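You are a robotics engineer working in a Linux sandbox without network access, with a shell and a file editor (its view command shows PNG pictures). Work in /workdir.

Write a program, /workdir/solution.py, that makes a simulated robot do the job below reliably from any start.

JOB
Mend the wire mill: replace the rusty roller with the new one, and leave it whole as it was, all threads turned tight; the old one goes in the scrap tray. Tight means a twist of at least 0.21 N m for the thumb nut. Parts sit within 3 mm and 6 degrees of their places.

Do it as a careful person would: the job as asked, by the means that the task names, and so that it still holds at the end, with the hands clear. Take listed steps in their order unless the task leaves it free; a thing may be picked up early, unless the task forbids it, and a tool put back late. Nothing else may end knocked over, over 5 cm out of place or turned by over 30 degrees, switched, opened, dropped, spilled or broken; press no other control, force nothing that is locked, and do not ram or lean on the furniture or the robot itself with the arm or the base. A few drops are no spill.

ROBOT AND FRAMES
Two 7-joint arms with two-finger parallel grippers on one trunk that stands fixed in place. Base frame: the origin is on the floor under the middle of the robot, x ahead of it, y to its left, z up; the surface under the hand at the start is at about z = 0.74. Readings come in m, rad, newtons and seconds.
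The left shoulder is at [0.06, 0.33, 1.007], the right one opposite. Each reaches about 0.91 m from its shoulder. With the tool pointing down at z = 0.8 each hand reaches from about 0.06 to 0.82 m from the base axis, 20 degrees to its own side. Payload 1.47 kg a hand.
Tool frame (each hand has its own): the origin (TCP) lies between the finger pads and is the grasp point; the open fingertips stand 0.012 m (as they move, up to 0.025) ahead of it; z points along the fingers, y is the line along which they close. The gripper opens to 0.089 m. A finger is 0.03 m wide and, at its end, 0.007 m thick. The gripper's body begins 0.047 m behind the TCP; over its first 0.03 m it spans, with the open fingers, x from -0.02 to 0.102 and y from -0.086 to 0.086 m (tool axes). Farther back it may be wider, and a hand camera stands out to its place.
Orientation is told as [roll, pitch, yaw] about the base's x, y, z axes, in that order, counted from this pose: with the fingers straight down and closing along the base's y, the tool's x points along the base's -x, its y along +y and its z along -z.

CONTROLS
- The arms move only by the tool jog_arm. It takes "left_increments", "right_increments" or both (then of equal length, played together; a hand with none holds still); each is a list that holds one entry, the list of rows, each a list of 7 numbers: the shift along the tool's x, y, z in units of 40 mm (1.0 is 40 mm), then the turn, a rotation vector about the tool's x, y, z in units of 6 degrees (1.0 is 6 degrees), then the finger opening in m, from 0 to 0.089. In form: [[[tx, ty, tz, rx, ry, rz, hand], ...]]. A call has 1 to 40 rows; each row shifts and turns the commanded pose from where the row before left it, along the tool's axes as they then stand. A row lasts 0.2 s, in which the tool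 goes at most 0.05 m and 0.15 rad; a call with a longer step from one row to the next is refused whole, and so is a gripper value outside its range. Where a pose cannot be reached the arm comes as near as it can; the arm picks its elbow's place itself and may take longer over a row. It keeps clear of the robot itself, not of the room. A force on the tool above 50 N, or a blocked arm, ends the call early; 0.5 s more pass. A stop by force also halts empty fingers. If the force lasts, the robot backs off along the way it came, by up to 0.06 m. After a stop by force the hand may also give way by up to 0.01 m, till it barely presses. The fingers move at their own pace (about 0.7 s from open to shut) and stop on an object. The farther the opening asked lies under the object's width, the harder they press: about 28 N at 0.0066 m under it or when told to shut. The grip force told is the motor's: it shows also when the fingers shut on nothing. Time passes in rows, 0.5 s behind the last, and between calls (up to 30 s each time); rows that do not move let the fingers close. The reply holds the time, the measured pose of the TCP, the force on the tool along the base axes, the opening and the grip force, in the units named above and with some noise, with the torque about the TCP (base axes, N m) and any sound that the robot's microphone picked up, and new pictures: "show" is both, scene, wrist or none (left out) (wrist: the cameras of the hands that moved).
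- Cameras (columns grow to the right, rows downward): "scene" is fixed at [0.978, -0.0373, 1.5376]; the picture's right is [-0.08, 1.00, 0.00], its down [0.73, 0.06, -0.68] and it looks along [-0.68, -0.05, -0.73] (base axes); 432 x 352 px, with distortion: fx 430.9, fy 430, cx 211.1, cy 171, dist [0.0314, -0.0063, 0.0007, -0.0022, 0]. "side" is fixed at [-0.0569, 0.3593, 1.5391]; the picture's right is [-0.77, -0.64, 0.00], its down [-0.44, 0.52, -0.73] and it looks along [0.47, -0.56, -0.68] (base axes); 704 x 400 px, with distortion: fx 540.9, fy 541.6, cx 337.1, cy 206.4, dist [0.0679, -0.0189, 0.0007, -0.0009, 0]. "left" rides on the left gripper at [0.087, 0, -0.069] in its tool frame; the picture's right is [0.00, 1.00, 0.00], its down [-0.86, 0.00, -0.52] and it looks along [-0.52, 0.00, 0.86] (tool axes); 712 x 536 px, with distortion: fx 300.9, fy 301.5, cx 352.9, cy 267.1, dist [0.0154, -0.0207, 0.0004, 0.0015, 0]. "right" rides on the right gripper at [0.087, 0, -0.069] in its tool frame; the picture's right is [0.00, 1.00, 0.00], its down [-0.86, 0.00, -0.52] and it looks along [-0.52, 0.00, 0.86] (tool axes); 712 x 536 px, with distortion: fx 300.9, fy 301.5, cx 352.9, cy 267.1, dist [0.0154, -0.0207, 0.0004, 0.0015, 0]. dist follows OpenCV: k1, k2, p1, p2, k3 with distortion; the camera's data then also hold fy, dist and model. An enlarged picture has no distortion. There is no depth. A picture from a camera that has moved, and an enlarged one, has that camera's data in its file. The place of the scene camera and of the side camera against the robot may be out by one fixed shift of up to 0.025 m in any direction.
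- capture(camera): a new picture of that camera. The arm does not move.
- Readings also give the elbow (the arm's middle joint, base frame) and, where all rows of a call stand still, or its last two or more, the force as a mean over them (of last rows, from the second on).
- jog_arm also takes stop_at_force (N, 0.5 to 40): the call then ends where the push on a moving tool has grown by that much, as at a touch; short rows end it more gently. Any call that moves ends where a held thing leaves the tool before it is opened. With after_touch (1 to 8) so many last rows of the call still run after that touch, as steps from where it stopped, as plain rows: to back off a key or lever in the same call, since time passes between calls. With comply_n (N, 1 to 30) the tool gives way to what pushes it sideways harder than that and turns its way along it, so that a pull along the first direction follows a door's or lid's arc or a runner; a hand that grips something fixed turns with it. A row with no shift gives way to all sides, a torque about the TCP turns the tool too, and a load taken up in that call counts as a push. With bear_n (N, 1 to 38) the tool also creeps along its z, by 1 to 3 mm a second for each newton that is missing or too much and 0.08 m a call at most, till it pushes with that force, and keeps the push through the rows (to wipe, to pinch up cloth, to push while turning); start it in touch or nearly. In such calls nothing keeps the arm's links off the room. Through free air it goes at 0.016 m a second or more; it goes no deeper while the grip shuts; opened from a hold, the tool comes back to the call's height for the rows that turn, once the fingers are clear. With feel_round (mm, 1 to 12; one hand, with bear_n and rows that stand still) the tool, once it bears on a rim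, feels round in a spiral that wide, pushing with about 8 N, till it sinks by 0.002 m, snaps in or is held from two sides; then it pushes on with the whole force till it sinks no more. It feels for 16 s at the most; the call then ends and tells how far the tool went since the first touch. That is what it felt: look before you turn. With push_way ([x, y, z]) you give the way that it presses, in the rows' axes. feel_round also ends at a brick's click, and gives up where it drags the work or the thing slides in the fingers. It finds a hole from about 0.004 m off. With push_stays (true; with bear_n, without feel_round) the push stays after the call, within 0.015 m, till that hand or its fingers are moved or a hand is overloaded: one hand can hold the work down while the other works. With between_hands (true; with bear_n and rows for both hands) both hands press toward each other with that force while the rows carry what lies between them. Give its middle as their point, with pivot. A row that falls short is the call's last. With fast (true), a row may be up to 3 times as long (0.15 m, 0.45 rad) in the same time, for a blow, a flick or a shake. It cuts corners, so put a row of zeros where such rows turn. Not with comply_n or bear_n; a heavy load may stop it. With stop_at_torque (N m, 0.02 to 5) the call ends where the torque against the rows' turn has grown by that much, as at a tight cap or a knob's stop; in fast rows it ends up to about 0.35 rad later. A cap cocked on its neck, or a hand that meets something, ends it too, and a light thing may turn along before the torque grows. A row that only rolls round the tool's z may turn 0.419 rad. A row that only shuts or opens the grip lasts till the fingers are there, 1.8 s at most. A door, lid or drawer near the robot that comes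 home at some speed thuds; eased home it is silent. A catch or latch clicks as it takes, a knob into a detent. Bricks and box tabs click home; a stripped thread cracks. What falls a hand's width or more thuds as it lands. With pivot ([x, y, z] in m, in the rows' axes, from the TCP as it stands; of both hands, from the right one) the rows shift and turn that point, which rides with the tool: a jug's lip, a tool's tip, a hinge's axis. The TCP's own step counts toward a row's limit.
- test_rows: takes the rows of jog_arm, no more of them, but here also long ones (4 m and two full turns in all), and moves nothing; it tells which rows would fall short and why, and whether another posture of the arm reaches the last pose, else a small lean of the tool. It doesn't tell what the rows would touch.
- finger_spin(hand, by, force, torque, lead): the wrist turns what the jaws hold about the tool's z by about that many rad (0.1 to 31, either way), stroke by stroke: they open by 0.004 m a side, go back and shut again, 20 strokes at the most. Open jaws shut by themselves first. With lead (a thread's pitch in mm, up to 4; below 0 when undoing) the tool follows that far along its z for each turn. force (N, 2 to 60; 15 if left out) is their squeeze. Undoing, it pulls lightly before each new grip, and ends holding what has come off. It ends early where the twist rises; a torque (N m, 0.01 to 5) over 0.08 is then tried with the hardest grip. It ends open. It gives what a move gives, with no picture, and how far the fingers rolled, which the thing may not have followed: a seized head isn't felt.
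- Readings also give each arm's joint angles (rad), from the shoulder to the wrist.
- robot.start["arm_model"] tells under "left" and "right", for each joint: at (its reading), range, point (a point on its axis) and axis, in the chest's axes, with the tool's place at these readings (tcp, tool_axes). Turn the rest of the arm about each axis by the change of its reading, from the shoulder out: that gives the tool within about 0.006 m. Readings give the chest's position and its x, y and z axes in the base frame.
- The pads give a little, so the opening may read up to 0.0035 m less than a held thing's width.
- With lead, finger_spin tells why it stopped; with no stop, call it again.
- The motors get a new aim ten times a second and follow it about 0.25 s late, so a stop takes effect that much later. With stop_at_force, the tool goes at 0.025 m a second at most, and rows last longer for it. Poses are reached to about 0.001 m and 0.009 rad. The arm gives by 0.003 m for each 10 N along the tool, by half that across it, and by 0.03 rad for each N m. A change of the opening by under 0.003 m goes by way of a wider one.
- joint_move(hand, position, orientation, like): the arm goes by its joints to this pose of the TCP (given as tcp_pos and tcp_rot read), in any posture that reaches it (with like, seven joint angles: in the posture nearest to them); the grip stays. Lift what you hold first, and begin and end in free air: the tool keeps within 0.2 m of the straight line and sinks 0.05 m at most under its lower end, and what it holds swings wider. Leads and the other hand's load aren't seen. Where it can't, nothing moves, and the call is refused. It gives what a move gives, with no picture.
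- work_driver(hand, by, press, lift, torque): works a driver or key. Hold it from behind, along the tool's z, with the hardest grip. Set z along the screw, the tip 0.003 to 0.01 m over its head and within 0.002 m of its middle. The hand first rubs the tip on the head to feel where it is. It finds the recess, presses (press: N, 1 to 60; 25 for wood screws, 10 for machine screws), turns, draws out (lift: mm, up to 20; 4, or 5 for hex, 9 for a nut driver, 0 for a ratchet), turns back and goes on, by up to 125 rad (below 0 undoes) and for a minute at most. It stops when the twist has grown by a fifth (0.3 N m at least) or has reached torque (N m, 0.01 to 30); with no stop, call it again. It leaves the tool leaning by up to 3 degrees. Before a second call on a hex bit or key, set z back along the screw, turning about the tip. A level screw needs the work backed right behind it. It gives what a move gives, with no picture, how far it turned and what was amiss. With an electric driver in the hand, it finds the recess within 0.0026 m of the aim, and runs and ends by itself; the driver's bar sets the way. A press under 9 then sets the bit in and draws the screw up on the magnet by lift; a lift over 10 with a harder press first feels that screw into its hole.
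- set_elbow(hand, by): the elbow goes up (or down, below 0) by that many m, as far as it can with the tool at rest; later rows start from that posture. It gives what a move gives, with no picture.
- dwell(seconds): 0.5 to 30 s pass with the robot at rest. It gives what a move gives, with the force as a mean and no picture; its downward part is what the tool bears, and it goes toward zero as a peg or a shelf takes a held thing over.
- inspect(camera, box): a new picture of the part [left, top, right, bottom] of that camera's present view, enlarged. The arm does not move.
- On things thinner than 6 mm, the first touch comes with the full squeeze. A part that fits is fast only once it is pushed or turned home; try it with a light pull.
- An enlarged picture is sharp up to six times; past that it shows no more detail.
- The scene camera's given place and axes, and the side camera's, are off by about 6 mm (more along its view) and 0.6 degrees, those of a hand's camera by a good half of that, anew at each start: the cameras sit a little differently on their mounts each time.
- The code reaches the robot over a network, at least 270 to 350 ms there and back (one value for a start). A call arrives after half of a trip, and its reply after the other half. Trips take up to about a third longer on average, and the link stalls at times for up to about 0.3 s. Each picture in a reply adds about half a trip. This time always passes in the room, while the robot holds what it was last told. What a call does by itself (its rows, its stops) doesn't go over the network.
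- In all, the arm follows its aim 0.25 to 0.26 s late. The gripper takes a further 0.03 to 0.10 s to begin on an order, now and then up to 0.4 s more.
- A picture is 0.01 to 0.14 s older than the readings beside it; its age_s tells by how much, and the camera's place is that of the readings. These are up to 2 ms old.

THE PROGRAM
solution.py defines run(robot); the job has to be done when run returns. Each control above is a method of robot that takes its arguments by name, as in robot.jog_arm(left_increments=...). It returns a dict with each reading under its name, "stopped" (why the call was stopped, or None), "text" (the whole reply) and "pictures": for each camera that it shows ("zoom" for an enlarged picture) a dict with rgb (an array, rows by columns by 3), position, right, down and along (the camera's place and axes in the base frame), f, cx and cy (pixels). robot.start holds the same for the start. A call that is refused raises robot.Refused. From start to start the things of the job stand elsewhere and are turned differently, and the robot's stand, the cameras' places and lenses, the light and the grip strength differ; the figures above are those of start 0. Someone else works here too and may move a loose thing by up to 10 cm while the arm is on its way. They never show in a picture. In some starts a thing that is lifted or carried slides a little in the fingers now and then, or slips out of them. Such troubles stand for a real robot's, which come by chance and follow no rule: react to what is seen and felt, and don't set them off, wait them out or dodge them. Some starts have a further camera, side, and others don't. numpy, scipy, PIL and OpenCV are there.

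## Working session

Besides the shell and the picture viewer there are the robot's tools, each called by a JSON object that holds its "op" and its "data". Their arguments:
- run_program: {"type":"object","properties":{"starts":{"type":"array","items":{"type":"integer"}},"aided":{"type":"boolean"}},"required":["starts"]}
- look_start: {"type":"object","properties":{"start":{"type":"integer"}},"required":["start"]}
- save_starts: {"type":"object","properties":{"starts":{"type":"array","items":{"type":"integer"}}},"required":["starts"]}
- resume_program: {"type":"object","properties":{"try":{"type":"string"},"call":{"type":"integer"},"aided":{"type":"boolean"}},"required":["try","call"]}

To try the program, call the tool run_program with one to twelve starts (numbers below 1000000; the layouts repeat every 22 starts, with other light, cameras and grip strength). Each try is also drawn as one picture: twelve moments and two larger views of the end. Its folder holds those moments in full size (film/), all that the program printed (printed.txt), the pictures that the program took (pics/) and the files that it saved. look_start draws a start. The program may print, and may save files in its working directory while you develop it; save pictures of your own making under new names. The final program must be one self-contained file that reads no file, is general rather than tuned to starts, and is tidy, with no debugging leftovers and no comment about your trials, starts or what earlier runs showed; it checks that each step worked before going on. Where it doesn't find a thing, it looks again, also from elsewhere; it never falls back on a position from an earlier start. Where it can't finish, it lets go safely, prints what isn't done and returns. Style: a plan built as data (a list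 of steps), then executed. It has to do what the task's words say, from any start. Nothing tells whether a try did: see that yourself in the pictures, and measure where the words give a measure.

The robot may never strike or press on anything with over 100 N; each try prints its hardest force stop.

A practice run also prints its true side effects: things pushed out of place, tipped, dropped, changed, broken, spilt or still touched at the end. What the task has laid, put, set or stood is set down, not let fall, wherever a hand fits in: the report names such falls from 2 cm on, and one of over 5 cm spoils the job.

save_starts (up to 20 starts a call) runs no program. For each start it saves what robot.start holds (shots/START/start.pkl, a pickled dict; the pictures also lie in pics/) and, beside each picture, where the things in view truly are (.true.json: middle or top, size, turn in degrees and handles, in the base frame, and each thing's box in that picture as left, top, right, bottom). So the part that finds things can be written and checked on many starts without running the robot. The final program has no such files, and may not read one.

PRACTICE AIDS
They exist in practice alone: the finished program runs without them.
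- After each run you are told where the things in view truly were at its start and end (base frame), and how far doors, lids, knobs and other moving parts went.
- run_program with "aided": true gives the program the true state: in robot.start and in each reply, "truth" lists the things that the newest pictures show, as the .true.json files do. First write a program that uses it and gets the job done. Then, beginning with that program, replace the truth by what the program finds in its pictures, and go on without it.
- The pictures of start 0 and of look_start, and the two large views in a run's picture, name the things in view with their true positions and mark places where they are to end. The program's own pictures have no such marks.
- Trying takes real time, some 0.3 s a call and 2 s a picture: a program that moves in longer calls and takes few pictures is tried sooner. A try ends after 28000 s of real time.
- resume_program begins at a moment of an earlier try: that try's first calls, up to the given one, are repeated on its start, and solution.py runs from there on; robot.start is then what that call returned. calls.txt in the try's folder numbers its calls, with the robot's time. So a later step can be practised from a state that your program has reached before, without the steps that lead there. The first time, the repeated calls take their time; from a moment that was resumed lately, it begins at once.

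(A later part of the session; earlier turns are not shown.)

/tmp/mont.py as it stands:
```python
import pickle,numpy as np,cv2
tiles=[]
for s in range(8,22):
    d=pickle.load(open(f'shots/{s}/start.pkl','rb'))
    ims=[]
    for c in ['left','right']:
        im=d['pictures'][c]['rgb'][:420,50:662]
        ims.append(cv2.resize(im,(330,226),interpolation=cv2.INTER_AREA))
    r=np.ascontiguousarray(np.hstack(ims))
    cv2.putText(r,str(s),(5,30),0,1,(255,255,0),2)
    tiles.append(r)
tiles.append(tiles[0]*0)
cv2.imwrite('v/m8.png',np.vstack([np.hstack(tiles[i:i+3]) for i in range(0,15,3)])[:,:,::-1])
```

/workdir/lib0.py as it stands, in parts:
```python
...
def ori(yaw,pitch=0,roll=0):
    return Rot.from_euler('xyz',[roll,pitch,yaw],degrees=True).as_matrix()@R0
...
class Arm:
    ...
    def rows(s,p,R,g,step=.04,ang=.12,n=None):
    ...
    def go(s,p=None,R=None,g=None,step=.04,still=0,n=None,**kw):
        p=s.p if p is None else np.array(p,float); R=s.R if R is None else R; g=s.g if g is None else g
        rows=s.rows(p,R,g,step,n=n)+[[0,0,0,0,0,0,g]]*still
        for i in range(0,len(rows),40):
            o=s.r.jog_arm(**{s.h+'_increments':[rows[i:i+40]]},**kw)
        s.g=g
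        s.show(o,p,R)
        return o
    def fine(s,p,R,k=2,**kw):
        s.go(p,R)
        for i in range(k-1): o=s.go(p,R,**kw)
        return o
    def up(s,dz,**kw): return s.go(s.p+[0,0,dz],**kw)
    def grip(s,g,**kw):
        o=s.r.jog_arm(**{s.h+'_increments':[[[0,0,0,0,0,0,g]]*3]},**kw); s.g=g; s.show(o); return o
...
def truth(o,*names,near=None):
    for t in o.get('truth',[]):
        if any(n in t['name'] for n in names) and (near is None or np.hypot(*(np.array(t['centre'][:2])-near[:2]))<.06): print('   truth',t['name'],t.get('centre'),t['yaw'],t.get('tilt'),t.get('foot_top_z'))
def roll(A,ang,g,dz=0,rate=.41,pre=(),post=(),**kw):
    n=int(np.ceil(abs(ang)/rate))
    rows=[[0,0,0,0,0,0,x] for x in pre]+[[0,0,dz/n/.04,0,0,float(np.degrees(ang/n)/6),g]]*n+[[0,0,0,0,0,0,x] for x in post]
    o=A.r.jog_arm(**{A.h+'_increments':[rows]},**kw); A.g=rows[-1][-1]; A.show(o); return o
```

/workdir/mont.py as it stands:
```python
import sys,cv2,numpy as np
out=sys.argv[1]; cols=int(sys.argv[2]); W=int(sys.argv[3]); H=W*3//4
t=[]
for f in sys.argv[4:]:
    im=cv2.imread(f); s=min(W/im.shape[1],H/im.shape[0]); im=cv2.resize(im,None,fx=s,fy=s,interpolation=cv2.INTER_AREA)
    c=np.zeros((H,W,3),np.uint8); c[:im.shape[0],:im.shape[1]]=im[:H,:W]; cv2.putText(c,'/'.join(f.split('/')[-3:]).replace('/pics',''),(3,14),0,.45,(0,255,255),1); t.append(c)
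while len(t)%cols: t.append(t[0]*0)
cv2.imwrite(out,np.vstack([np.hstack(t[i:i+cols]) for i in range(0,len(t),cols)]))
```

{"op": "resume_program", "data": {"try": "007_start9", "call": 17, "aided": true}}

```text
start 9: the program ran to its end; ended at 109 s after 30 calls; force stops 0; side effects: wm nut is still touched; picture: runs/009_start9/film.png
truly, at the start (base frame, m): new roller middle [0.508, 0.198, 0.755], turned 32.0 degrees; grooved roller middle [0.47, 0.025, 0.846], turned -90.0 degrees; mill bridge middle [0.47, 0.03, 0.869], turned -90.0 degrees; thumb nut middle [0.47, 0.109, 0.885], turned -90.0 degrees; thumb nut middle [0.47, -0.049, 0.885], turned -90.0 degrees; rusty roller middle [0.47, 0.025, 0.815], turned -90.0 degrees; scrap top [0.335, -0.195, 0.744], turned -90.0 degrees; scrap tray middle [0.335, -0.195, 0.752], turned -90.0 degrees
truly, at the end (base frame, m): new roller middle [0.508, 0.198, 0.755], turned 32.0 degrees; grooved roller middle [0.47, 0.025, 0.846], turned -90.0 degrees; mill bridge middle [0.47, 0.03, 0.869], turned -90.0 degrees; thumb nut middle [0.47, 0.109, 0.898], turned -105.0 degrees; thumb nut middle [0.47, -0.049, 0.885], turned -90.0 degrees; rusty roller middle [0.47, 0.025, 0.815], turned -90.0 degrees; scrap top [0.335, -0.195, 0.744], turned -90.0 degrees; wire mill leaflet middle [0.804, 0.056, 0.873], turned -103.0 degrees; scrap tray middle [0.335, -0.195, 0.752], turned -90.0 degrees
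 r [0.3497, -0.3984, 1.0982] [ 0.  -0.2  0.2] err [-0.3  1.6 -1.8] [ 0.  -0.2  0.2] F [0.1, 0.0, -0.2] T [-0.01, 0.01, 0.03] w 0.0888 0.0 q [ 2.16 -2.73] 
t 86.5 l [0.4704, 0.1083, 0.9636] [  0.1  -0.1 -60.6]  F [0.5, -0.3, -0.8] T [0.03, 0.0, 0.0] w 0.0304 13.9 q [2.06 2.58] 
t 87.5 l [0.4694, 0.1083, 0.9256] [  0.1  -0.1 -60.2] err [-0.6 -0.7  0.6] [-0.  -0.   0.3] F [-0.7, 0.6, 0.1] T [0.06, -0.02, -0.01] w 0.0304 13.3 q [2.13 2.58] 
t 88.5 l [0.4707, 0.1097, 0.9248] [  0.1  -0.1 -60.8] err [ 0.7  0.7 -0.2] [ 0.   0.  -0.2] F [0.8, 0.3, -1.0] T [0.03, 0.0, 0.03] w 0.0304 13.3 q [2.13 2.57] 
   truth thumb nut [0.471, 0.11, 0.904] -132.0 0 [0.896, 0.913]
t 91.3 l [0.4698, 0.109, 0.9137] [  0.2  -0.2 -60.9] err [-0.9 -0.7  8.9] [-0.1 -0.1 -0.1] F [0.5, -3.2, -0.1] T [-0.03, -0.01, -0.04] w 0.0295 11.9 q [2.15 2.57] stopped in row 8 (left hand): the force on the tool changed by as much as was asked; the commanded pose now li
   truth thumb nut [0.47, 0.109, 0.893] -129.0 0 [0.884, 0.901]
t 93.6 l [0.4701, 0.1091, 0.9135] [   0.2   -0.3 -129.6]  F [0.5, -3.9, -0.3] T [-0.03, 0.0, 0.01] w 0.0295 12.3 q [2.15 1.36] 
   truth thumb nut [0.47, 0.109, 0.892] 163.0 0 [0.884, 0.901]
t 95.9 l [0.4701, 0.1088, 0.9133] [  0.1   0.1 161.7]  F [-0.1, -4.0, 0.1] T [-0.15, -0.01, 0.03] w 0.0295 12.0 q [2.15 0.17] 
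   truth thumb nut [0.47, 0.109, 0.892] 94.0 0 [0.884, 0.901]
t 98.2 l [0.4703, 0.1087, 0.9131] [ 0.1  0.3 92.9]  F [1.0, -5.8, -1.1] T [-0.15, -0.03, -0.02] w 0.0295 11.9 q [ 2.15 -1.03] 
   truth thumb nut [0.47, 0.109, 0.892] 25.0 0 [0.883, 0.9]
t 100.5 l [0.4701, 0.1089, 0.9128] [-0.2  0.2 24.4]  F [-2.5, -3.3, 0.9] T [-0.03, 0.14, 0.0] w 0.0295 11.8 q [ 2.15 -2.22] 
   truth thumb nut [0.47, 0.109, 0.892] -43.0 0 [0.883, 0.9]
t 102.2 l [0.4701, 0.1088, 0.9129] [-0.2  0.2 24.4] err [ 0.  -0.1 -4.9] [0. 0. 0.] F [0.0, -1.0, -0.1] T [0.01, -0.01, -0.03] w 0.0295 11.6 q [ 2.15 -2.22] stopped in row 2 (left hand): the force on the tool changed by as much as was asked; the commanded pose now li
   truth thumb nut [0.47, 0.109, 0.892] -43.0 0 [0.883, 0.9]
t 106.5 l [0.4701, 0.1094, 0.9139] [ -0.3  -0.1 -37.7]  F [-0.1, -0.2, -0.5] T [0.01, 0.05, -0.03] w 0.0295 12.1 q [2.14 2.97] 
   truth thumb nut [0.47, 0.109, 0.893] -105.0 0 [0.884, 0.901]
t 108.4 l [0.47, 0.1094, 0.9187] [ -0.3  -0.1 -37.7] err [-0.1  0.  -0.2] [0. 0. 0.] F [-0.3, -0.4, -1.3] T [-0.01, -0.01, -0.03] w 0.0295 11.7 q [2.14 2.97] 
   truth thumb nut [0.47, 0.109, 0.898] -105.0 0 [0.889, 0.906]
```

```bash
cd /workdir && R=$(ls -d runs/* | tail -1); cut -c1-300 $R/printed.txt | head -16; python3 mont.py v/a.png 2 700 $R/pics/*zoom.png
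```

```text
t 66.7 l [0.4698, 0.1091, 0.9119] [0.  0.  1.7] err [-0.2  0.1 -1.1] [0.  0.  0.1] F [-0.3, 0.2, 0.3] T [-0.03, 0.02, -0.01] w 0.0423 0.2 q [ 2.15 -2.63] 
t 67.7 l [0.4701, 0.1092, 0.9133] [0.  0.  1.7] err [0.1 0.2 0.3] [0.  0.  0.1] F [-0.7, -0.9, -0.4] T [-0.01, -0.02, -0.02] w 0.0423 0.1 q [ 2.15 -2.63] 
t 69.5 l [0.4701, 0.1091, 0.9133] [-0.1  0.   1.7]  F [0.9, -0.8, 0.4] T [0.0, -0.01, 0.01] w 0.0304 14.0 q [ 2.15 -2.63] 
t 70.7 l [0.4698, 0.108, 0.9635] [-0.1  0.   1.7] err [-0.3 -1.1  0.2] [0. 0. 0.] F [-0.2, -0.6, -0.8] T [0.01, 0.02, 0.0] w 0.0304 14.1 q [ 2.06 -2.62] 
   truth thumb nut [0.47, 0.108, 0.943] -70.0 0 [0.934, 0.951]
t 74.6 r [0.3006, -0.1011, 1.0031] [ -0.1 -19.8  45.3] err [ 0.6 -1.1  3.1] [-0.2  0.   0.3] F [0.4, 0.4, 0.2] T [-0.01, 0.02, -0.01] w 0.0888 0.1 q [ 2.69 -2.85] 
t 76.8 r [0.3714, 0.0005, 0.9279] [  0.1 -55.1  45. ] err [ 1.4  0.5 -2.1] [ 0.1 -0.   0.1] F [-0.9, -0.4, 0.4] T [0.07, -0.03, 0.01] w 0.0888 0.1 q [ 2.9  -2.88] 
t 79.9 r [0.2993, -0.1015, 1.0013] [  0.1 -19.9  44.6] err [-0.7 -1.5  1.3] [-0.   0.2 -0.4] F [-1.1, 0.0, 0.2] T [0.02, -0.01, 0.02] w 0.0888 0.0 q [ 2.68 -2.7 ] 
t 83.1 r [0.3497, -0.3984, 1.0982] [ 0.  -0.2  0.2] err [-0.3  1.6 -1.8] [ 0.  -0.2  0.2] F [0.1, 0.0, -0.2] T [-0.01, 0.01, 0.03] w 0.0888 0.0 q [ 2.16 -2.73] 
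t 86.5 l [0.4704, 0.1083, 0.9636] [  0.1  -0.1 -60.6]  F [0.5, -0.3, -0.8] T [0.03, 0.0, 0.0] w 0.0304 13.9 q [2.06 2.58] 
t 87.5 l [0.4694, 0.1083, 0.9256] [  0.1  -0.1 -60.2] err [-0.6 -0.7  0.6] [-0.  -0.   0.3] F [-0.7, 0.6, 0.1] T [0.06, -0.02, -0.01] w 0.0304 13.3 q [2.13 2.58] 
t 88.5 l [0.4707, 0.1097, 0.9248] [  0.1  -0.1 -60.8] err [ 0.7  0.7 -0.2] [ 0.   0.  -0.2] F [0.8, 0.3, -1.0] T [0.03, 0.0, 0.03] w 0.0304 13.3 q [2.13 2.57] 
   truth thumb nut [0.471, 0.11, 0.904] -132.0 0 [0.896, 0.913]
t 91.3 l [0.4698, 0.109, 0.9137] [  0.2  -0.2 -60.9] err [-0.9 -0.7  8.9] [-0.1 -0.1 -0.1] F [0.5, -3.2, -0.1] T [-0.03, -0.01, -0.04] w 0.0295 11.9 q [2.15 2.57] stopped in row 8 (left hand): the force on the tool changed by as much as was asked; the commanded pose now li
   truth thumb nut [0.47, 0.109, 0.893] -129.0 0 [0.884, 0.901]
t 93.6 l [0.4701, 0.1091, 0.9135] [   0.2   -0.3 -129.6]  F [0.5, -3.9, -0.3] T [-0.03, 0.0, 0.01] w 0.0295 12.3 q [2.15 1.36] 
```

View /workdir/v/a.png

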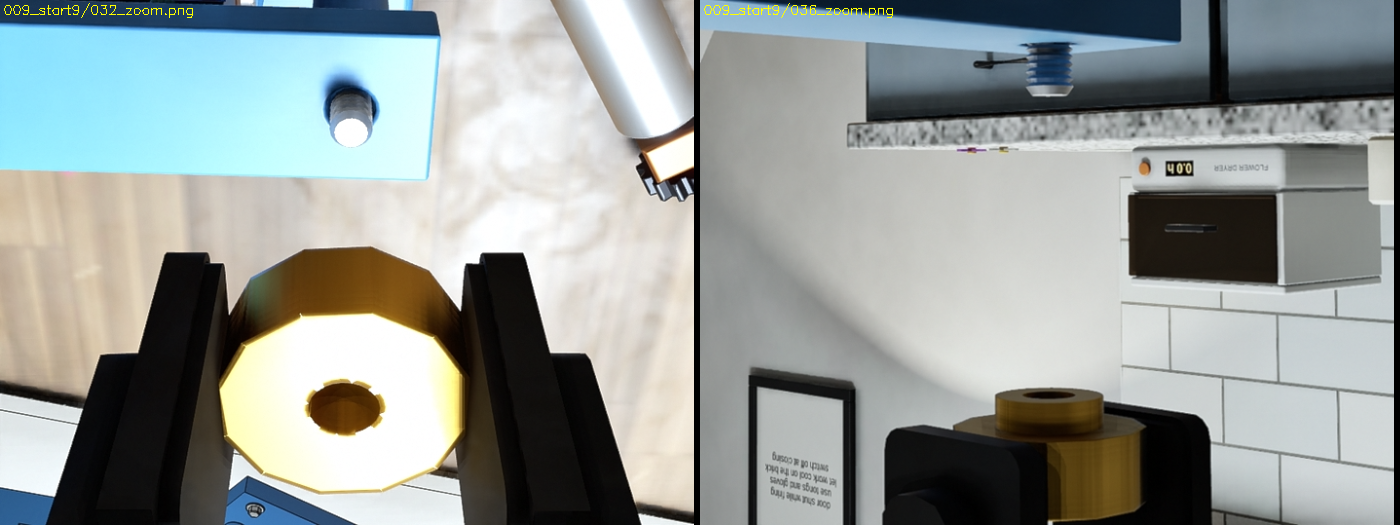

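```bash
cd /workdir && cat > e1.py <<'E'
import time
def run(robot):
    t0=time.time()
    st=robot.start
    L=Arm(robot,'left',st); Rr=Arm(robot,'right',st)
    Rr.go([.35,-.40,1.1])
    N=np.array([.721,.086,0])
    L.go([.62,.11,.96],ori(10),.045)
    for z in (.90,.91,.92,.93,.94):
        o=robot.test_rows(left_increments=[L.rows(N+[0,0,z],ori(10),.045,n=1)]); print(z,{k:v for k,v in o.items() if k not in('truth','pictures')})
    print(time.time()-t0)
    L.go(N+[-.01,0,.93],ori(10))
    L.go(N+[0,0,.93],ori(10))
    L.go(N+[0,0,.925],ori(10))
    L.go(N+[0,0,.915],ori(10))
    L.go(N+[0,0,.905],ori(10))
    L.go(N+[0,0,.905],ori(10))
    o=roll(L,-5.0,.045)
    o=roll(L,5.0,.045)
    for z in (.91,.915,.92,.925,.93): o=L.go(N+[0,0,z],ori(10)); print(o['left_joint angles'])
    print(time.time()-t0)
E
cat lib0.py e1.py > solution.py
```

```text
(no output)
```

{"op": "run_program", "data": {"starts": [6]}}

```text
start 6: the program ran to its end; ended at 28 s after 20 calls; force stops 0; side effects: none; picture: runs/010_start6/film.png
truly, at the start (base frame, m): new roller middle [0.54, 0.078, 0.755], turned -89.0 degrees; grooved roller middle [0.668, 0.138, 0.846], turned -45.0 degrees; mill bridge middle [0.665, 0.141, 0.869], turned -45.0 degrees; thumb nut middle [0.609, 0.197, 0.885], turned -45.0 degrees; thumb nut middle [0.721, 0.086, 0.885], turned -45.0 degrees; rusty roller middle [0.668, 0.138, 0.815], turned -45.0 degrees; scrap top [0.728, -0.113, 0.744], turned -45.0 degrees
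truly, at the end (base frame, m): new roller middle [0.54, 0.078, 0.755], turned -89.0 degrees; grooved roller middle [0.668, 0.138, 0.846], turned -45.0 degrees; mill bridge middle [0.665, 0.141, 0.869], turned -45.0 degrees; thumb nut middle [0.609, 0.197, 0.885], turned -45.0 degrees; thumb nut middle [0.721, 0.086, 0.885], turned -45.0 degrees; rusty roller middle [0.668, 0.138, 0.815], turned -45.0 degrees; scrap top [0.728, -0.113, 0.744], turned -45.0 degrees; wire mill leaflet middle [0.83, 0.208, 0.873], turned -48.0 degrees; scrap tray middle [0.728, -0.113, 0.752], turned -45.0 degrees
492
t 8.5 l [0.7092, 0.0865, 0.9319] [-0.3 -0.1  9.9] err [-1.8  0.5  1.9] [-0.3 -0.2 -0.1] F [-0.9, 0.1, 0.9] T [0.02, 0.06, 0.0] w 0.0453 0.0 q [ 0.74 -2.66] 
t 10.4 l [0.7199, 0.0868, 0.9279] [-0.2  0.  10.4] err [-1.1  0.8 -2.1] [-0.2 -0.   0.4] F [-0.3, -0.2, 0.2] T [-0.03, -0.01, 0.01] w 0.0453 0.0 q [ 0.44 -2.56] 
t 11.4 l [0.7198, 0.0867, 0.9282] [-0.2  0.  10.4] err [-1.2  0.7  3.2] [-0.2 -0.   0.4] F [-0.3, 0.1, -0.2] T [0.02, -0.02, 0.02] w 0.0453 0.1 q [ 0.44 -2.56] left hand out of reach, approached as far as the arm can: row 1 (row 1: the arm is stretched; short by 0.004 m
t 12.7 l [0.7197, 0.0858, 0.9147] [-0.2  0.   9.9] err [-1.3 -0.2 -0.3] [-0.2 -0.  -0.1] F [0.7, -0.1, 0.3] T [0.02, -0.01, 0.02] w 0.0453 0.1 q [ 0.6  -2.56] 
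t 13.8 l [0.7219, 0.086, 0.9057] [ 0.3 -0.2  9.9] err [0.9 0.  0.7] [ 0.3 -0.1 -0.1] F [0.2, -0.3, -0.3] T [0.0, 0.01, 0.01] w 0.0453 0.2 q [ 0.59 -2.56] 
t 14.8 l [0.7207, 0.0854, 0.9041] [-0.2  0.   9.9] err [-0.3 -0.6 -0.9] [-0.2 -0.  -0.1] F [1.0, -0.2, -0.5] T [0.01, -0.03, 0.02] w 0.0453 0.1 q [ 0.63 -2.55] 
t 18.5 l [0.7221, 0.0853, 0.9046] [ -0.4   0.  -63.5]  F [0.8, 0.7, -0.6] T [-0.04, 0.01, 0.0] w 0.0453 0.1 q [0.53 2.31] 
t 22.0 l [0.7218, 0.0847, 0.9047] [-0.1  0.1  9.8]  F [-0.2, -0.6, 0.5] T [0.0, 0.01, -0.01] w 0.0453 0.1 q [ 0.56 -2.55] 
t 23.1 l [0.721, 0.0861, 0.9088] [ 0.   0.2 10.1] err [ 0.   0.1 -1.2] [-0.   0.2  0.1] F [0.0, -0.1, 0.9] T [0.02, 0.02, 0.02] w 0.0453 0.0 q [ 0.55 -2.55] 
[0.269, 1.089, 0.291, 0.55, -0.257, 1.525, -2.546]
t 24.3 l [0.7213, 0.0861, 0.9164] [-0.1  0.1 10.1] err [0.3 0.1 1.4] [-0.1  0.1  0.1] F [0.1, -0.3, 0.4] T [-0.02, -0.01, 0.05] w 0.0453 0.1 q [ 0.48 -2.55] 
[0.281, 1.115, 0.288, 0.48, -0.255, 1.564, -2.553]
t 25.4 l [0.7209, 0.0869, 0.9193] [ 0.3 -0.2 10.1] err [-0.1  0.9 -0.7] [ 0.3 -0.2  0.1] F [-0.3, 0.3, 0.1] T [-0.13, -0.01, 0.0] w 0.0453 0.0 q [ 0.48 -2.56] 
[0.293, 1.105, 0.246, 0.485, -0.225, 1.564, -2.559]
t 26.5 l [0.7203, 0.0863, 0.925] [-0.2  0.  10.1] err [-0.7  0.3  0. ] [-0.2 -0.   0.1] F [-1.4, -0.3, -0.1] T [0.0, 0.0, -0.04] w 0.0453 0.1 q [ 0.38 -2.57] 
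[0.305, 1.152, 0.246, 0.382, -0.222, 1.616, -2.569]
t 27.6 l [0.7205, 0.0863, 0.9258] [-0.3  0.  10.1] err [-0.5  0.3 -4.2] [-0.3 -0.   0.1] F [-0.3, -0.1, -0.1] T [-0.01, -0.01, 0.01] w 0.0453 0.0 q [ 0.38 -2.57] left hand out of reach, approached as far as the arm can: row 1 (row 1: the arm is stretched; short by 0.005 m
[0.305, 1.15, 0.248, 0.382, -0.222, 1.618, -2.569]
36.113866090774536
```

```bash
cd /workdir && R=$(ls -d runs/* | tail -1); cut -c1-500 $R/printed.txt | head -13
```

```text
t 2.5 r [0.3503, -0.398, 1.1003] [ 0.2 -0.1  0.1] err [0.3 2.  0.3] [ 0.2 -0.1  0.1] F [0.9, -0.4, -0.3] T [-0.07, 0.02, -0.01] w 0.0888 0.1 q [ 2.17 -2.87] 
t 4.9 l [0.6216, 0.1112, 0.9604] [ 0.2 -0.1 10. ] err [1.6 1.2 0.4] [ 0.2 -0.1  0. ] F [-0.6, 1.0, 0.8] T [0.02, 0.01, -0.03] w 0.0453 0.0 q [ 1.44 -2.66] 
0.9 {'stopped': None, 'text': 'every row is in reach', 'every row is in reach': ''}
0.91 {'stopped': None, 'text': 'every row is in reach', 'every row is in reach': ''}
0.92 {'stopped': None, 'text': 'every row is in reach', 'every row is in reach': ''}
0.93 {'stopped': None, 'text': 'every row is in reach', 'every row is in reach': ''}
0.94 {'stopped': None, 'text': 'left hand would fall short: row 1 (row 1: the arm is stretched; short by 0.005 m and 0.0 rad; no clear posture reaches the last pose from here; it does with the tool turned by [0.052, -0.262, 0.0] rad about the base axes)', 'left hand would fall short': 'row 1 (row 1: the arm is stretched; short by 0.005 m and 0.0 rad; no clear posture reaches the last pose from here; it does with the tool turned by [0.052, -0.262, 0.0] rad about the base axes)'}
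10.369169235229492
t 8.5 l [0.7092, 0.0865, 0.9319] [-0.3 -0.1  9.9] err [-1.8  0.5  1.9] [-0.3 -0.2 -0.1] F [-0.9, 0.1, 0.9] T [0.02, 0.06, 0.0] w 0.0453 0.0 q [ 0.74 -2.66] 
t 10.4 l [0.7199, 0.0868, 0.9279] [-0.2  0.  10.4] err [-1.1  0.8 -2.1] [-0.2 -0.   0.4] F [-0.3, -0.2, 0.2] T [-0.03, -0.01, 0.01] w 0.0453 0.0 q [ 0.44 -2.56] 
t 11.4 l [0.7198, 0.0867, 0.9282] [-0.2  0.  10.4] err [-1.2  0.7  3.2] [-0.2 -0.   0.4] F [-0.3, 0.1, -0.2] T [0.02, -0.02, 0.02] w 0.0453 0.1 q [ 0.44 -2.56] left hand out of reach, approached as far as the arm can: row 1 (row 1: the arm is stretched; short by 0.004 m
t 12.7 l [0.7197, 0.0858, 0.9147] [-0.2  0.   9.9] err [-1.3 -0.2 -0.3] [-0.2 -0.  -0.1] F [0.7, -0.1, 0.3] T [0.02, -0.01, 0.02] w 0.0453 0.1 q [ 0.6  -2.56] 
t 13.8 l [0.7219, 0.086, 0.9057] [ 0.3 -0.2  9.9] err [0.9 0.  0.7] [ 0.3 -0.1 -0.1] F [0.2, -0.3, -0.3] T [0.0, 0.01, 0.01] w 0.0453 0.2 q [ 0.59 -2.56] 
```

```bash
cd /workdir && cat >> lib0.py <<'E'
def yaw_of(A): 
    y=np.degrees(A.o[A.h+'_tcp_rot'][2]); q=np.degrees(A.o[A.h+'_joint angles'][6])
    return y+360*np.round((q+150-y)/360)
def turn_to(A,p,yaw,g=None):
    y0=yaw_of(A); p0=A.p.copy(); p=np.array(p,float)
    k=int(np.ceil(abs(yaw-y0)/150)) or 1
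    for i in range(1,k+1): o=A.go(p0+(p-p0)*i/k,ori(y0+(yaw-y0)*i/k),g)
    return o
def setdown(A,z):
    A.go([A.p[0],A.p[1],z+.006]); o=A.up(-.012,step=.002,stop_at_force=4)
def unscrew(L,N):
    turn_to(L,N+[0,0,.95],0,.045)
    L.fine(N+[0,0,.905],ori(0))
    for k in range(9):
        o=roll(L,-5.45,.026,dz=-.0011,pre=[.026])
        if k>=5:
            o=L.up(.005,stop_at_force=5,step=.002)
            if not o['stopped']: return
        o=roll(L,o['left_joint angles'][6]+2.7,.04,pre=[.04])
        L.go(N+[0,0,.905+.0011*(k+1)])
E
cat > e1.py <<'E'
def run(robot):
    st=robot.start
    L=Arm(robot,'left',st); Rr=Arm(robot,'right',st)
    Rr.go([.30,-.45,1.1])
    for N,S in (([.47,.109,0],[.36,.26,0]),([.47,-.049,0],[.36,.17,0])):
        N=np.array(N); S=np.array(S)
        unscrew(L,N)
        L.go(N+[0,0,.95])
        turn_to(L,S+[0,0,.95],270)
        setdown(L,.768); L.grip(.045); o=L.up(.06,show='wrist'); truth(o,'nut',near=S); L.go(S+[0,0,.95])
    M=np.array([.47,.03,0])
    turn_to(L,M+[0,0,.95],270,.05)
    L.fine(M+[0,0,.8886],ori(270),show='wrist'); L.grip(.02,show='wrist')
    L.up(.03,step=.004,stop_at_force=12); o=L.go(M+[0,0,.95],show='wrist'); truth(o,'bridge')
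    S=np.array([.26,.15,0]); L.go(S+[0,0,.95]); setdown(L,.7676); L.grip(.05); o=L.up(.08,show='wrist'); truth(o,'bridge'); L.go(S+[0,0,.95])
    M=np.array([.47,.03,0])
    L.go(M+[0,0,.95],show='wrist')
    L.fine(M+[0,0,.8626],ori(270),show='wrist'); L.grip(.02,show='wrist')
    L.up(.03,step=.004,stop_at_force=12); o=L.go(M+[0,0,.95],show='wrist'); truth(o,'grooved')
    S=np.array([.34,.02,0]); L.go(S+[0,0,.95]); setdown(L,.772); L.grip(.05); o=L.up(.08,show='wrist'); truth(o,'grooved'); L.go(S+[0,0,.95])
    L.go(M+[0,0,.95],show='wrist')
    L.go(M+[0,0,.86],ori(270)); L.up(-.0284,step=.004,stop_at_force=6,show='wrist'); L.grip(.02,show='wrist')
    L.up(.06,step=.004,stop_at_force=12); o=L.go(M+[0,0,.95],show='wrist'); truth(o,'rusty')
    S=np.array([.335,-.19,0]); L.go(S+[0,0,.95]); setdown(L,.776); L.grip(.045); o=L.up(.08,show='wrist'); truth(o,'rusty'); L.go(S+[0,0,.95])
    L.go(M+[0,0,.95],show='wrist')
E
cat lib0.py e1.py > solution.py
```

```text
(no output)
```

{"op": "run_program", "data": {"starts": [9], "aided": true}}

```text
start 9: the program ran to its end; ended at 233 s after 101 calls; force stops 0; side effects: none; picture: runs/011_start9/film.png
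truly, at the start (base frame, m): new roller middle [0.508, 0.198, 0.755], turned 32.0 degrees; grooved roller middle [0.47, 0.025, 0.846], turned -90.0 degrees; mill bridge middle [0.47, 0.03, 0.869], turned -90.0 degrees; thumb nut middle [0.47, 0.109, 0.885], turned -90.0 degrees; thumb nut middle [0.47, -0.049, 0.885], turned -90.0 degrees; rusty roller middle [0.47, 0.025, 0.815], turned -90.0 degrees; scrap top [0.335, -0.195, 0.744], turned -90.0 degrees; scrap tray middle [0.335, -0.195, 0.752], turned -90.0 degrees
truly, at the end (base frame, m): new roller middle [0.508, 0.198, 0.755], turned 32.0 degrees; grooved roller middle [0.341, 0.014, 0.755], turned -90.0 degrees; mill bridge middle [0.26, 0.151, 0.748], turned -90.0 degrees; thumb nut middle [0.359, 0.259, 0.748], turned -113.0 degrees; thumb nut middle [0.361, 0.171, 0.748], turned -68.0 degrees; rusty roller middle [0.319, -0.133, 0.774], turned -90.0 degrees; scrap top [0.335, -0.195, 0.744], turned -90.0 degrees; scrap tray middle [0.335, -0.195, 0.752], turned -90.0 degrees; wire mill leaflet middle [0.804, 0.056, 0.873], turned -103.0 degrees
, 0.0306, 0.9479] [ -0.1   0.2 -90. ] err [-1.5  0.6 -2.1] [ 0.2  0.2 -0.1] F [0.5, -0.1, 0.0] T [-0.02, 0.01, -0.02] w 0.0503 0.0 q [1.91 2.47] 
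t 211.3 l [0.4686, 0.0277, 0.8601] [ -0.2  -0.1 -89.8] err [-1.4 -2.3  0.1] [-0.1  0.2  0.2] F [0.6, 0.2, -0.6] T [0.04, 0.02, 0.02] w 0.0503 0.1 q [2.01 2.59] 
t 213.7 l [0.4696, 0.0284, 0.8319] [ -0.2  -0.1 -89.9] err [1.  0.7 0.2] [ 0.  -0.1 -0.1] F [-0.4, 0.3, 0.3] T [-0.04, -0.02, 0.02] w 0.0503 0.1 q [2.03 2.62] 
t 215.5 l [0.4697, 0.0285, 0.8323] [ -0.1  -0.1 -89.9]  F [-0.4, 1.0, 0.4] T [-0.21, 0.01, -0.01] w 0.0295 25.4 q [2.03 2.62] 
t 219.7 l [0.4701, 0.0297, 0.892] [ -0.1  -0.1 -89.9] err [ 0.4  1.2 -0.3] [0. 0. 0.] F [-0.8, -0.1, -5.5] T [0.05, -0.03, -0.01] w 0.0295 25.4 q [1.99 2.54] 
t 220.9 l [0.4689, 0.0305, 0.948] [  0.   -0.2 -90. ] err [-1.1  0.5 -2. ] [-0.1 -0.1 -0.1] F [0.6, 0.5, -5.5] T [-0.01, 0.01, -0.02] w 0.0295 25.3 q [1.92 2.47] 
   truth rusty roller [0.469, 0.028, 0.931] -90.0 0 [0.916, 0.946]
t 223.0 l [0.3795, -0.1216, 0.9498] [  0.   -0.3 -89.9] err [44.5 68.4 -0.2] [-0.1 -0.   0.1] F [0.6, 0.4, -6.0] T [0.05, -0.05, -0.02] w 0.0295 25.0 q [1.67 3.06] left hand out of reach, approached as far as the arm can: row 5 (row 5: joint 1, 7 at its end (1 is at the sho
t 224.2 l [0.3762, -0.12, 0.915] [  0.1  -0.5 -89.9] err [ -3.3   1.6 133. ] [-0.2 -0.1  0. ] F [-0.2, 0.0, -6.6] T [-0.03, -0.02, 0.0] w 0.0295 25.1 q [1.75 3.06] left hand out of reach, approached as far as the arm can: row 2 (row 2: joint 1, 7 at its end (1 is at the sho
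t 226.4 l [0.3775, -0.1173, 0.9043] [  0.1  -0.6 -89.9] err [1.3 2.7 1.3] [-0.1 -0.   0. ] F [0.3, -0.2, -6.2] T [0.0, 0.0, -0.01] w 0.0295 25.5 q [1.77 3.07] 
t 228.1 l [0.3776, -0.1178, 0.9041] [  0.1  -0.6 -89.9]  F [-0.4, -0.2, -0.9] T [0.0, -0.01, 0.02] w 0.0452 0.0 q [1.77 3.07] heard: thud
t 229.3 l [0.3762, -0.1166, 0.9833] [  0.2  -0.6 -89.9] err [-1.4  1.2 -0.8] [ 0.  -0.1  0. ] F [0.6, -0.1, -0.9] T [0.0, 0.03, -0.02] w 0.0452 0.1 q [1.65 3.01] 
   truth rusty roller [0.319, -0.133, 0.774] -90.0 161 [0.74, 0.807]
t 230.4 l [0.3728, -0.1232, 0.981] [  0.1  -0.6 -89.9] err [37.8 66.8 31. ] [-0.   0.1 -0. ] F [0.5, -0.5, 0.3] T [-0.01, -0.02, -0.01] w 0.0452 0.0 q [1.62 3.06] left hand out of reach, approached as far as the arm can: row 1 (row 1: joint 1, 7 at its end (1 is at the sho
t 232.2 l [0.4713, 0.0294, 0.9516] [  0.1  -0.7 -90. ] err [ 1.3 -0.6  1.6] [-0.1 -0.  -0.1] F [-0.5, 0.2, 0.0] T [-0.02, 0.02, -0.04] w 0.0452 0.0 q [1.85 2.81]
```

```bash
cd /workdir && R=$(ls -d runs/* | tail -1); cut -c1-190 $R/printed.txt | grep -E "stopped|truth|reach"; ls $R/pics/*.png | tr '\n' ' '; tail -1 $R/calls.txt
```

```text
t 59.2 l [0.4699, 0.1091, 0.9116] [  0.2  -0.3 -44.9] err [ 0.  -0.1 -5. ] [ 0.  -0.   0.2] F [0.1, -0.2, -0.3] T [-0.02, 0.0, 0.0] w 0.0297 10.5 q [2.15 2.76] stopped in row 3 (left hand): 
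t 76.6 l [0.3594, 0.2583, 0.768] [ -0.2   0.  -89.9] err [ 2.1 -1.3  4.5] [ 0.1  0.  -0.2] F [-0.5, -0.6, 0.1] T [-0.03, 0.0, 0.01] w 0.0296 10.4 q [2.76 2.47] stopped in row 5 (left hand): 
   truth thumb nut [0.359, 0.259, 0.748] -113.0 0 [0.74, 0.757]
t 97.2 l [0.4705, -0.0498, 0.9054] [ -0.4  -0.3 -66.5]  F [1.8, -2.0, -2.3] T [-0.04, -0.02, 0.03] w 0.0318 16.6 q [1.75 3.06] left hand out of reach, approached as far as the arm can: row 1
t 144.6 l [0.47, -0.0487, 0.9105] [  0.   -0.5 -87.1] err [ 0.  0. -5.] [ 0.   0.  -0.1] F [-1.8, 1.1, -0.8] T [0.0, -0.01, 0.02] w 0.0297 9.3 q [1.74 2.75] stopped in row 2 (left hand): the
t 162.0 l [0.3607, 0.171, 0.771] [  0.2   0.2 -90. ] err [-0.3 -1.3  7.2] [0. 0. 0.] F [-0.1, 0.1, 0.1] T [-0.02, 0.03, -0.02] w 0.0296 10.3 q [2.66 2.64] stopped in row 5 (left hand): the f
   truth thumb nut [0.361, 0.171, 0.748] -68.0 0 [0.74, 0.757]
   truth mill bridge [0.47, 0.031, 0.932] -90.0 0 [0.924, 0.94]
t 182.8 l [0.2596, 0.1505, 0.7673] [  0.2   0.1 -90.1] err [0.1 1.  6.3] [-0.1 -0.1 -0. ] F [0.8, 0.0, -5.6] T [-0.03, -0.02, -0.02] w 0.0322 27.8 q [2.92 2.82] stopped in row 6 (left hand):
   truth mill bridge [0.26, 0.151, 0.748] -90.0 0 [0.74, 0.756]
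   truth grooved roller [0.469, 0.029, 0.935] -90.0 0 [0.919, 0.95]
t 203.4 l [0.3406, 0.0183, 0.772] [  0.    0.2 -90. ] err [-0.3  1.8  9. ] [ 0.1  0.  -0.1] F [0.6, 0.1, -5.8] T [0.02, 0.01, 0.0] w 0.0297 26.4 q [2.4 2. ] stopped in row 4 (left hand): the
   truth grooved roller [0.341, 0.014, 0.755] -90.0 0 [0.74, 0.77]
   truth rusty roller [0.469, 0.028, 0.931] -90.0 0 [0.916, 0.946]
t 223.0 l [0.3795, -0.1216, 0.9498] [  0.   -0.3 -89.9] err [44.5 68.4 -0.2] [-0.1 -0.   0.1] F [0.6, 0.4, -6.0] T [0.05, -0.05, -0.02] w 0.0295 25.0 q [1.67 3.06] left hand out of reach, ap
t 224.2 l [0.3762, -0.12, 0.915] [  0.1  -0.5 -89.9] err [ -3.3   1.6 133. ] [-0.2 -0.1  0. ] F [-0.2, 0.0, -6.6] T [-0.03, -0.02, 0.0] w 0.0295 25.1 q [1.75 3.06] left hand out of reach, ap
   truth rusty roller [0.319, -0.133, 0.774] -90.0 161 [0.74, 0.807]
t 230.4 l [0.3728, -0.1232, 0.981] [  0.1  -0.6 -89.9] err [37.8 66.8 31. ] [-0.   0.1 -0. ] F [0.5, -0.5, 0.3] T [-0.01, -0.02, -0.01] w 0.0452 0.0 q [1.62 3.06] left hand out of reach, app
runs/011_start9/pics/000_left.png runs/011_start9/pics/000_right.png runs/011_start9/pics/000_scene.png runs/011_start9/pics/000_side.png runs/011_start9/pics/042_left.png runs/011_start9/pics/084_left.png runs/011_start9/pics/089_left.png runs/011_start9/pics/090_left.png runs/011_start9/pics/092_left.png runs/011_start9/pics/098_left.png runs/011_start9/pics/100_left.png runs/011_start9/pics/103_left.png runs/011_start9/pics/104_left.png runs/011_start9/pics/106_left.png runs/011_start9/pics/112_left.png runs/011_start9/pics/114_left.png runs/011_start9/pics/117_left.png runs/011_start9/pics/118_left.png runs/011_start9/pics/120_left.png runs/011_start9/pics/126_left.png runs/011_start9/pics/128_left.png 101 232.2 s jog_arm
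```

```bash
cd /workdir && P=runs/011_start9/pics; python3 mont.py v/a.png 3 660 $P/042_left.png $P/090_left.png $P/092_left.png $P/100_left.png $P/106_left.png $P/114_left.png $P/118_left.png $P/120_left.png $P/128_left.png; grep -n "^t 1[67][0-9]" runs/011_start9/printed.txt | cut -c1-170 | tail -8
```

```text
66:t 166.6 l [0.3593, 0.1719, 0.9504] [  0.3   0.1 -89.9] err [-0.7  1.9  0.4] [0. 0. 0.] F [-0.4, -1.0, 0.8] T [0.01, 0.0, -0.01] w 0.0453 0.0 q [2.47 2.59] 
67:t 168.6 l [0.4712, 0.0307, 0.9519] [ -0.3  -0.2 -90.1] err [1.2 0.7 1.9] [-0.2  0.3 -0.1] F [0.1, -1.2, -0.5] T [0.02, -0.01, -0.02] w 0.0505 0.0 q [1.9  2.49] 
68:t 169.8 l [0.4694, 0.0295, 0.8894] [ -0.1   0.1 -90.1] err [-0.6 -0.5  0.8] [ 0.1  0.1 -0.1] F [0.7, -0.6, -0.2] T [-0.01, -0.02, -0.01] w 0.0505 0.0 q [1.99 2.57] 
69:t 170.8 l [0.4706, 0.0288, 0.8875] [  0.    0.  -90.1] err [ 0.6 -1.2 -1.1] [ 0.   0.  -0.1] F [-0.2, -0.3, -0.6] T [-0.01, 0.03, -0.03] w 0.0505 0.1 q [1.98 2.57] 
70:t 172.8 l [0.4703, 0.029, 0.8875] [  0.    0.1 -90.1]  F [-1.8, 0.1, 0.7] T [-0.02, 0.06, -0.01] w 0.0322 27.9 q [1.98 2.57] 
71:t 175.3 l [0.4712, 0.0281, 0.9159] [  0.    0.1 -90.1] err [ 0.9 -0.9 -1.6] [0. 0. 0.] F [-0.5, -0.8, -5.0] T [0.0, 0.0, -0.02] w 0.0322 27.9 q [1.94 2.54] 
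72:t 176.5 l [0.4697, 0.0305, 0.9508] [  0.    0.  -90.1] err [-0.3  0.5  0.8] [-0.1  0.   0. ] F [-0.7, -0.6, -6.0] T [0.03, -0.01, 0.0] w 0.0322 27.8 q [1.9 2.5] 
74:t 179.0 l [0.2595, 0.1487, 0.9495] [  0.    0.2 -90.1] err [-0.5 -1.3 -0.5] [ 0.2 -0.   0. ] F [0.0, 0.7, -5.8] T [-0.03, 0.01, -0.03] w 0.0322 27.9 q [2.66 2.81] 
```

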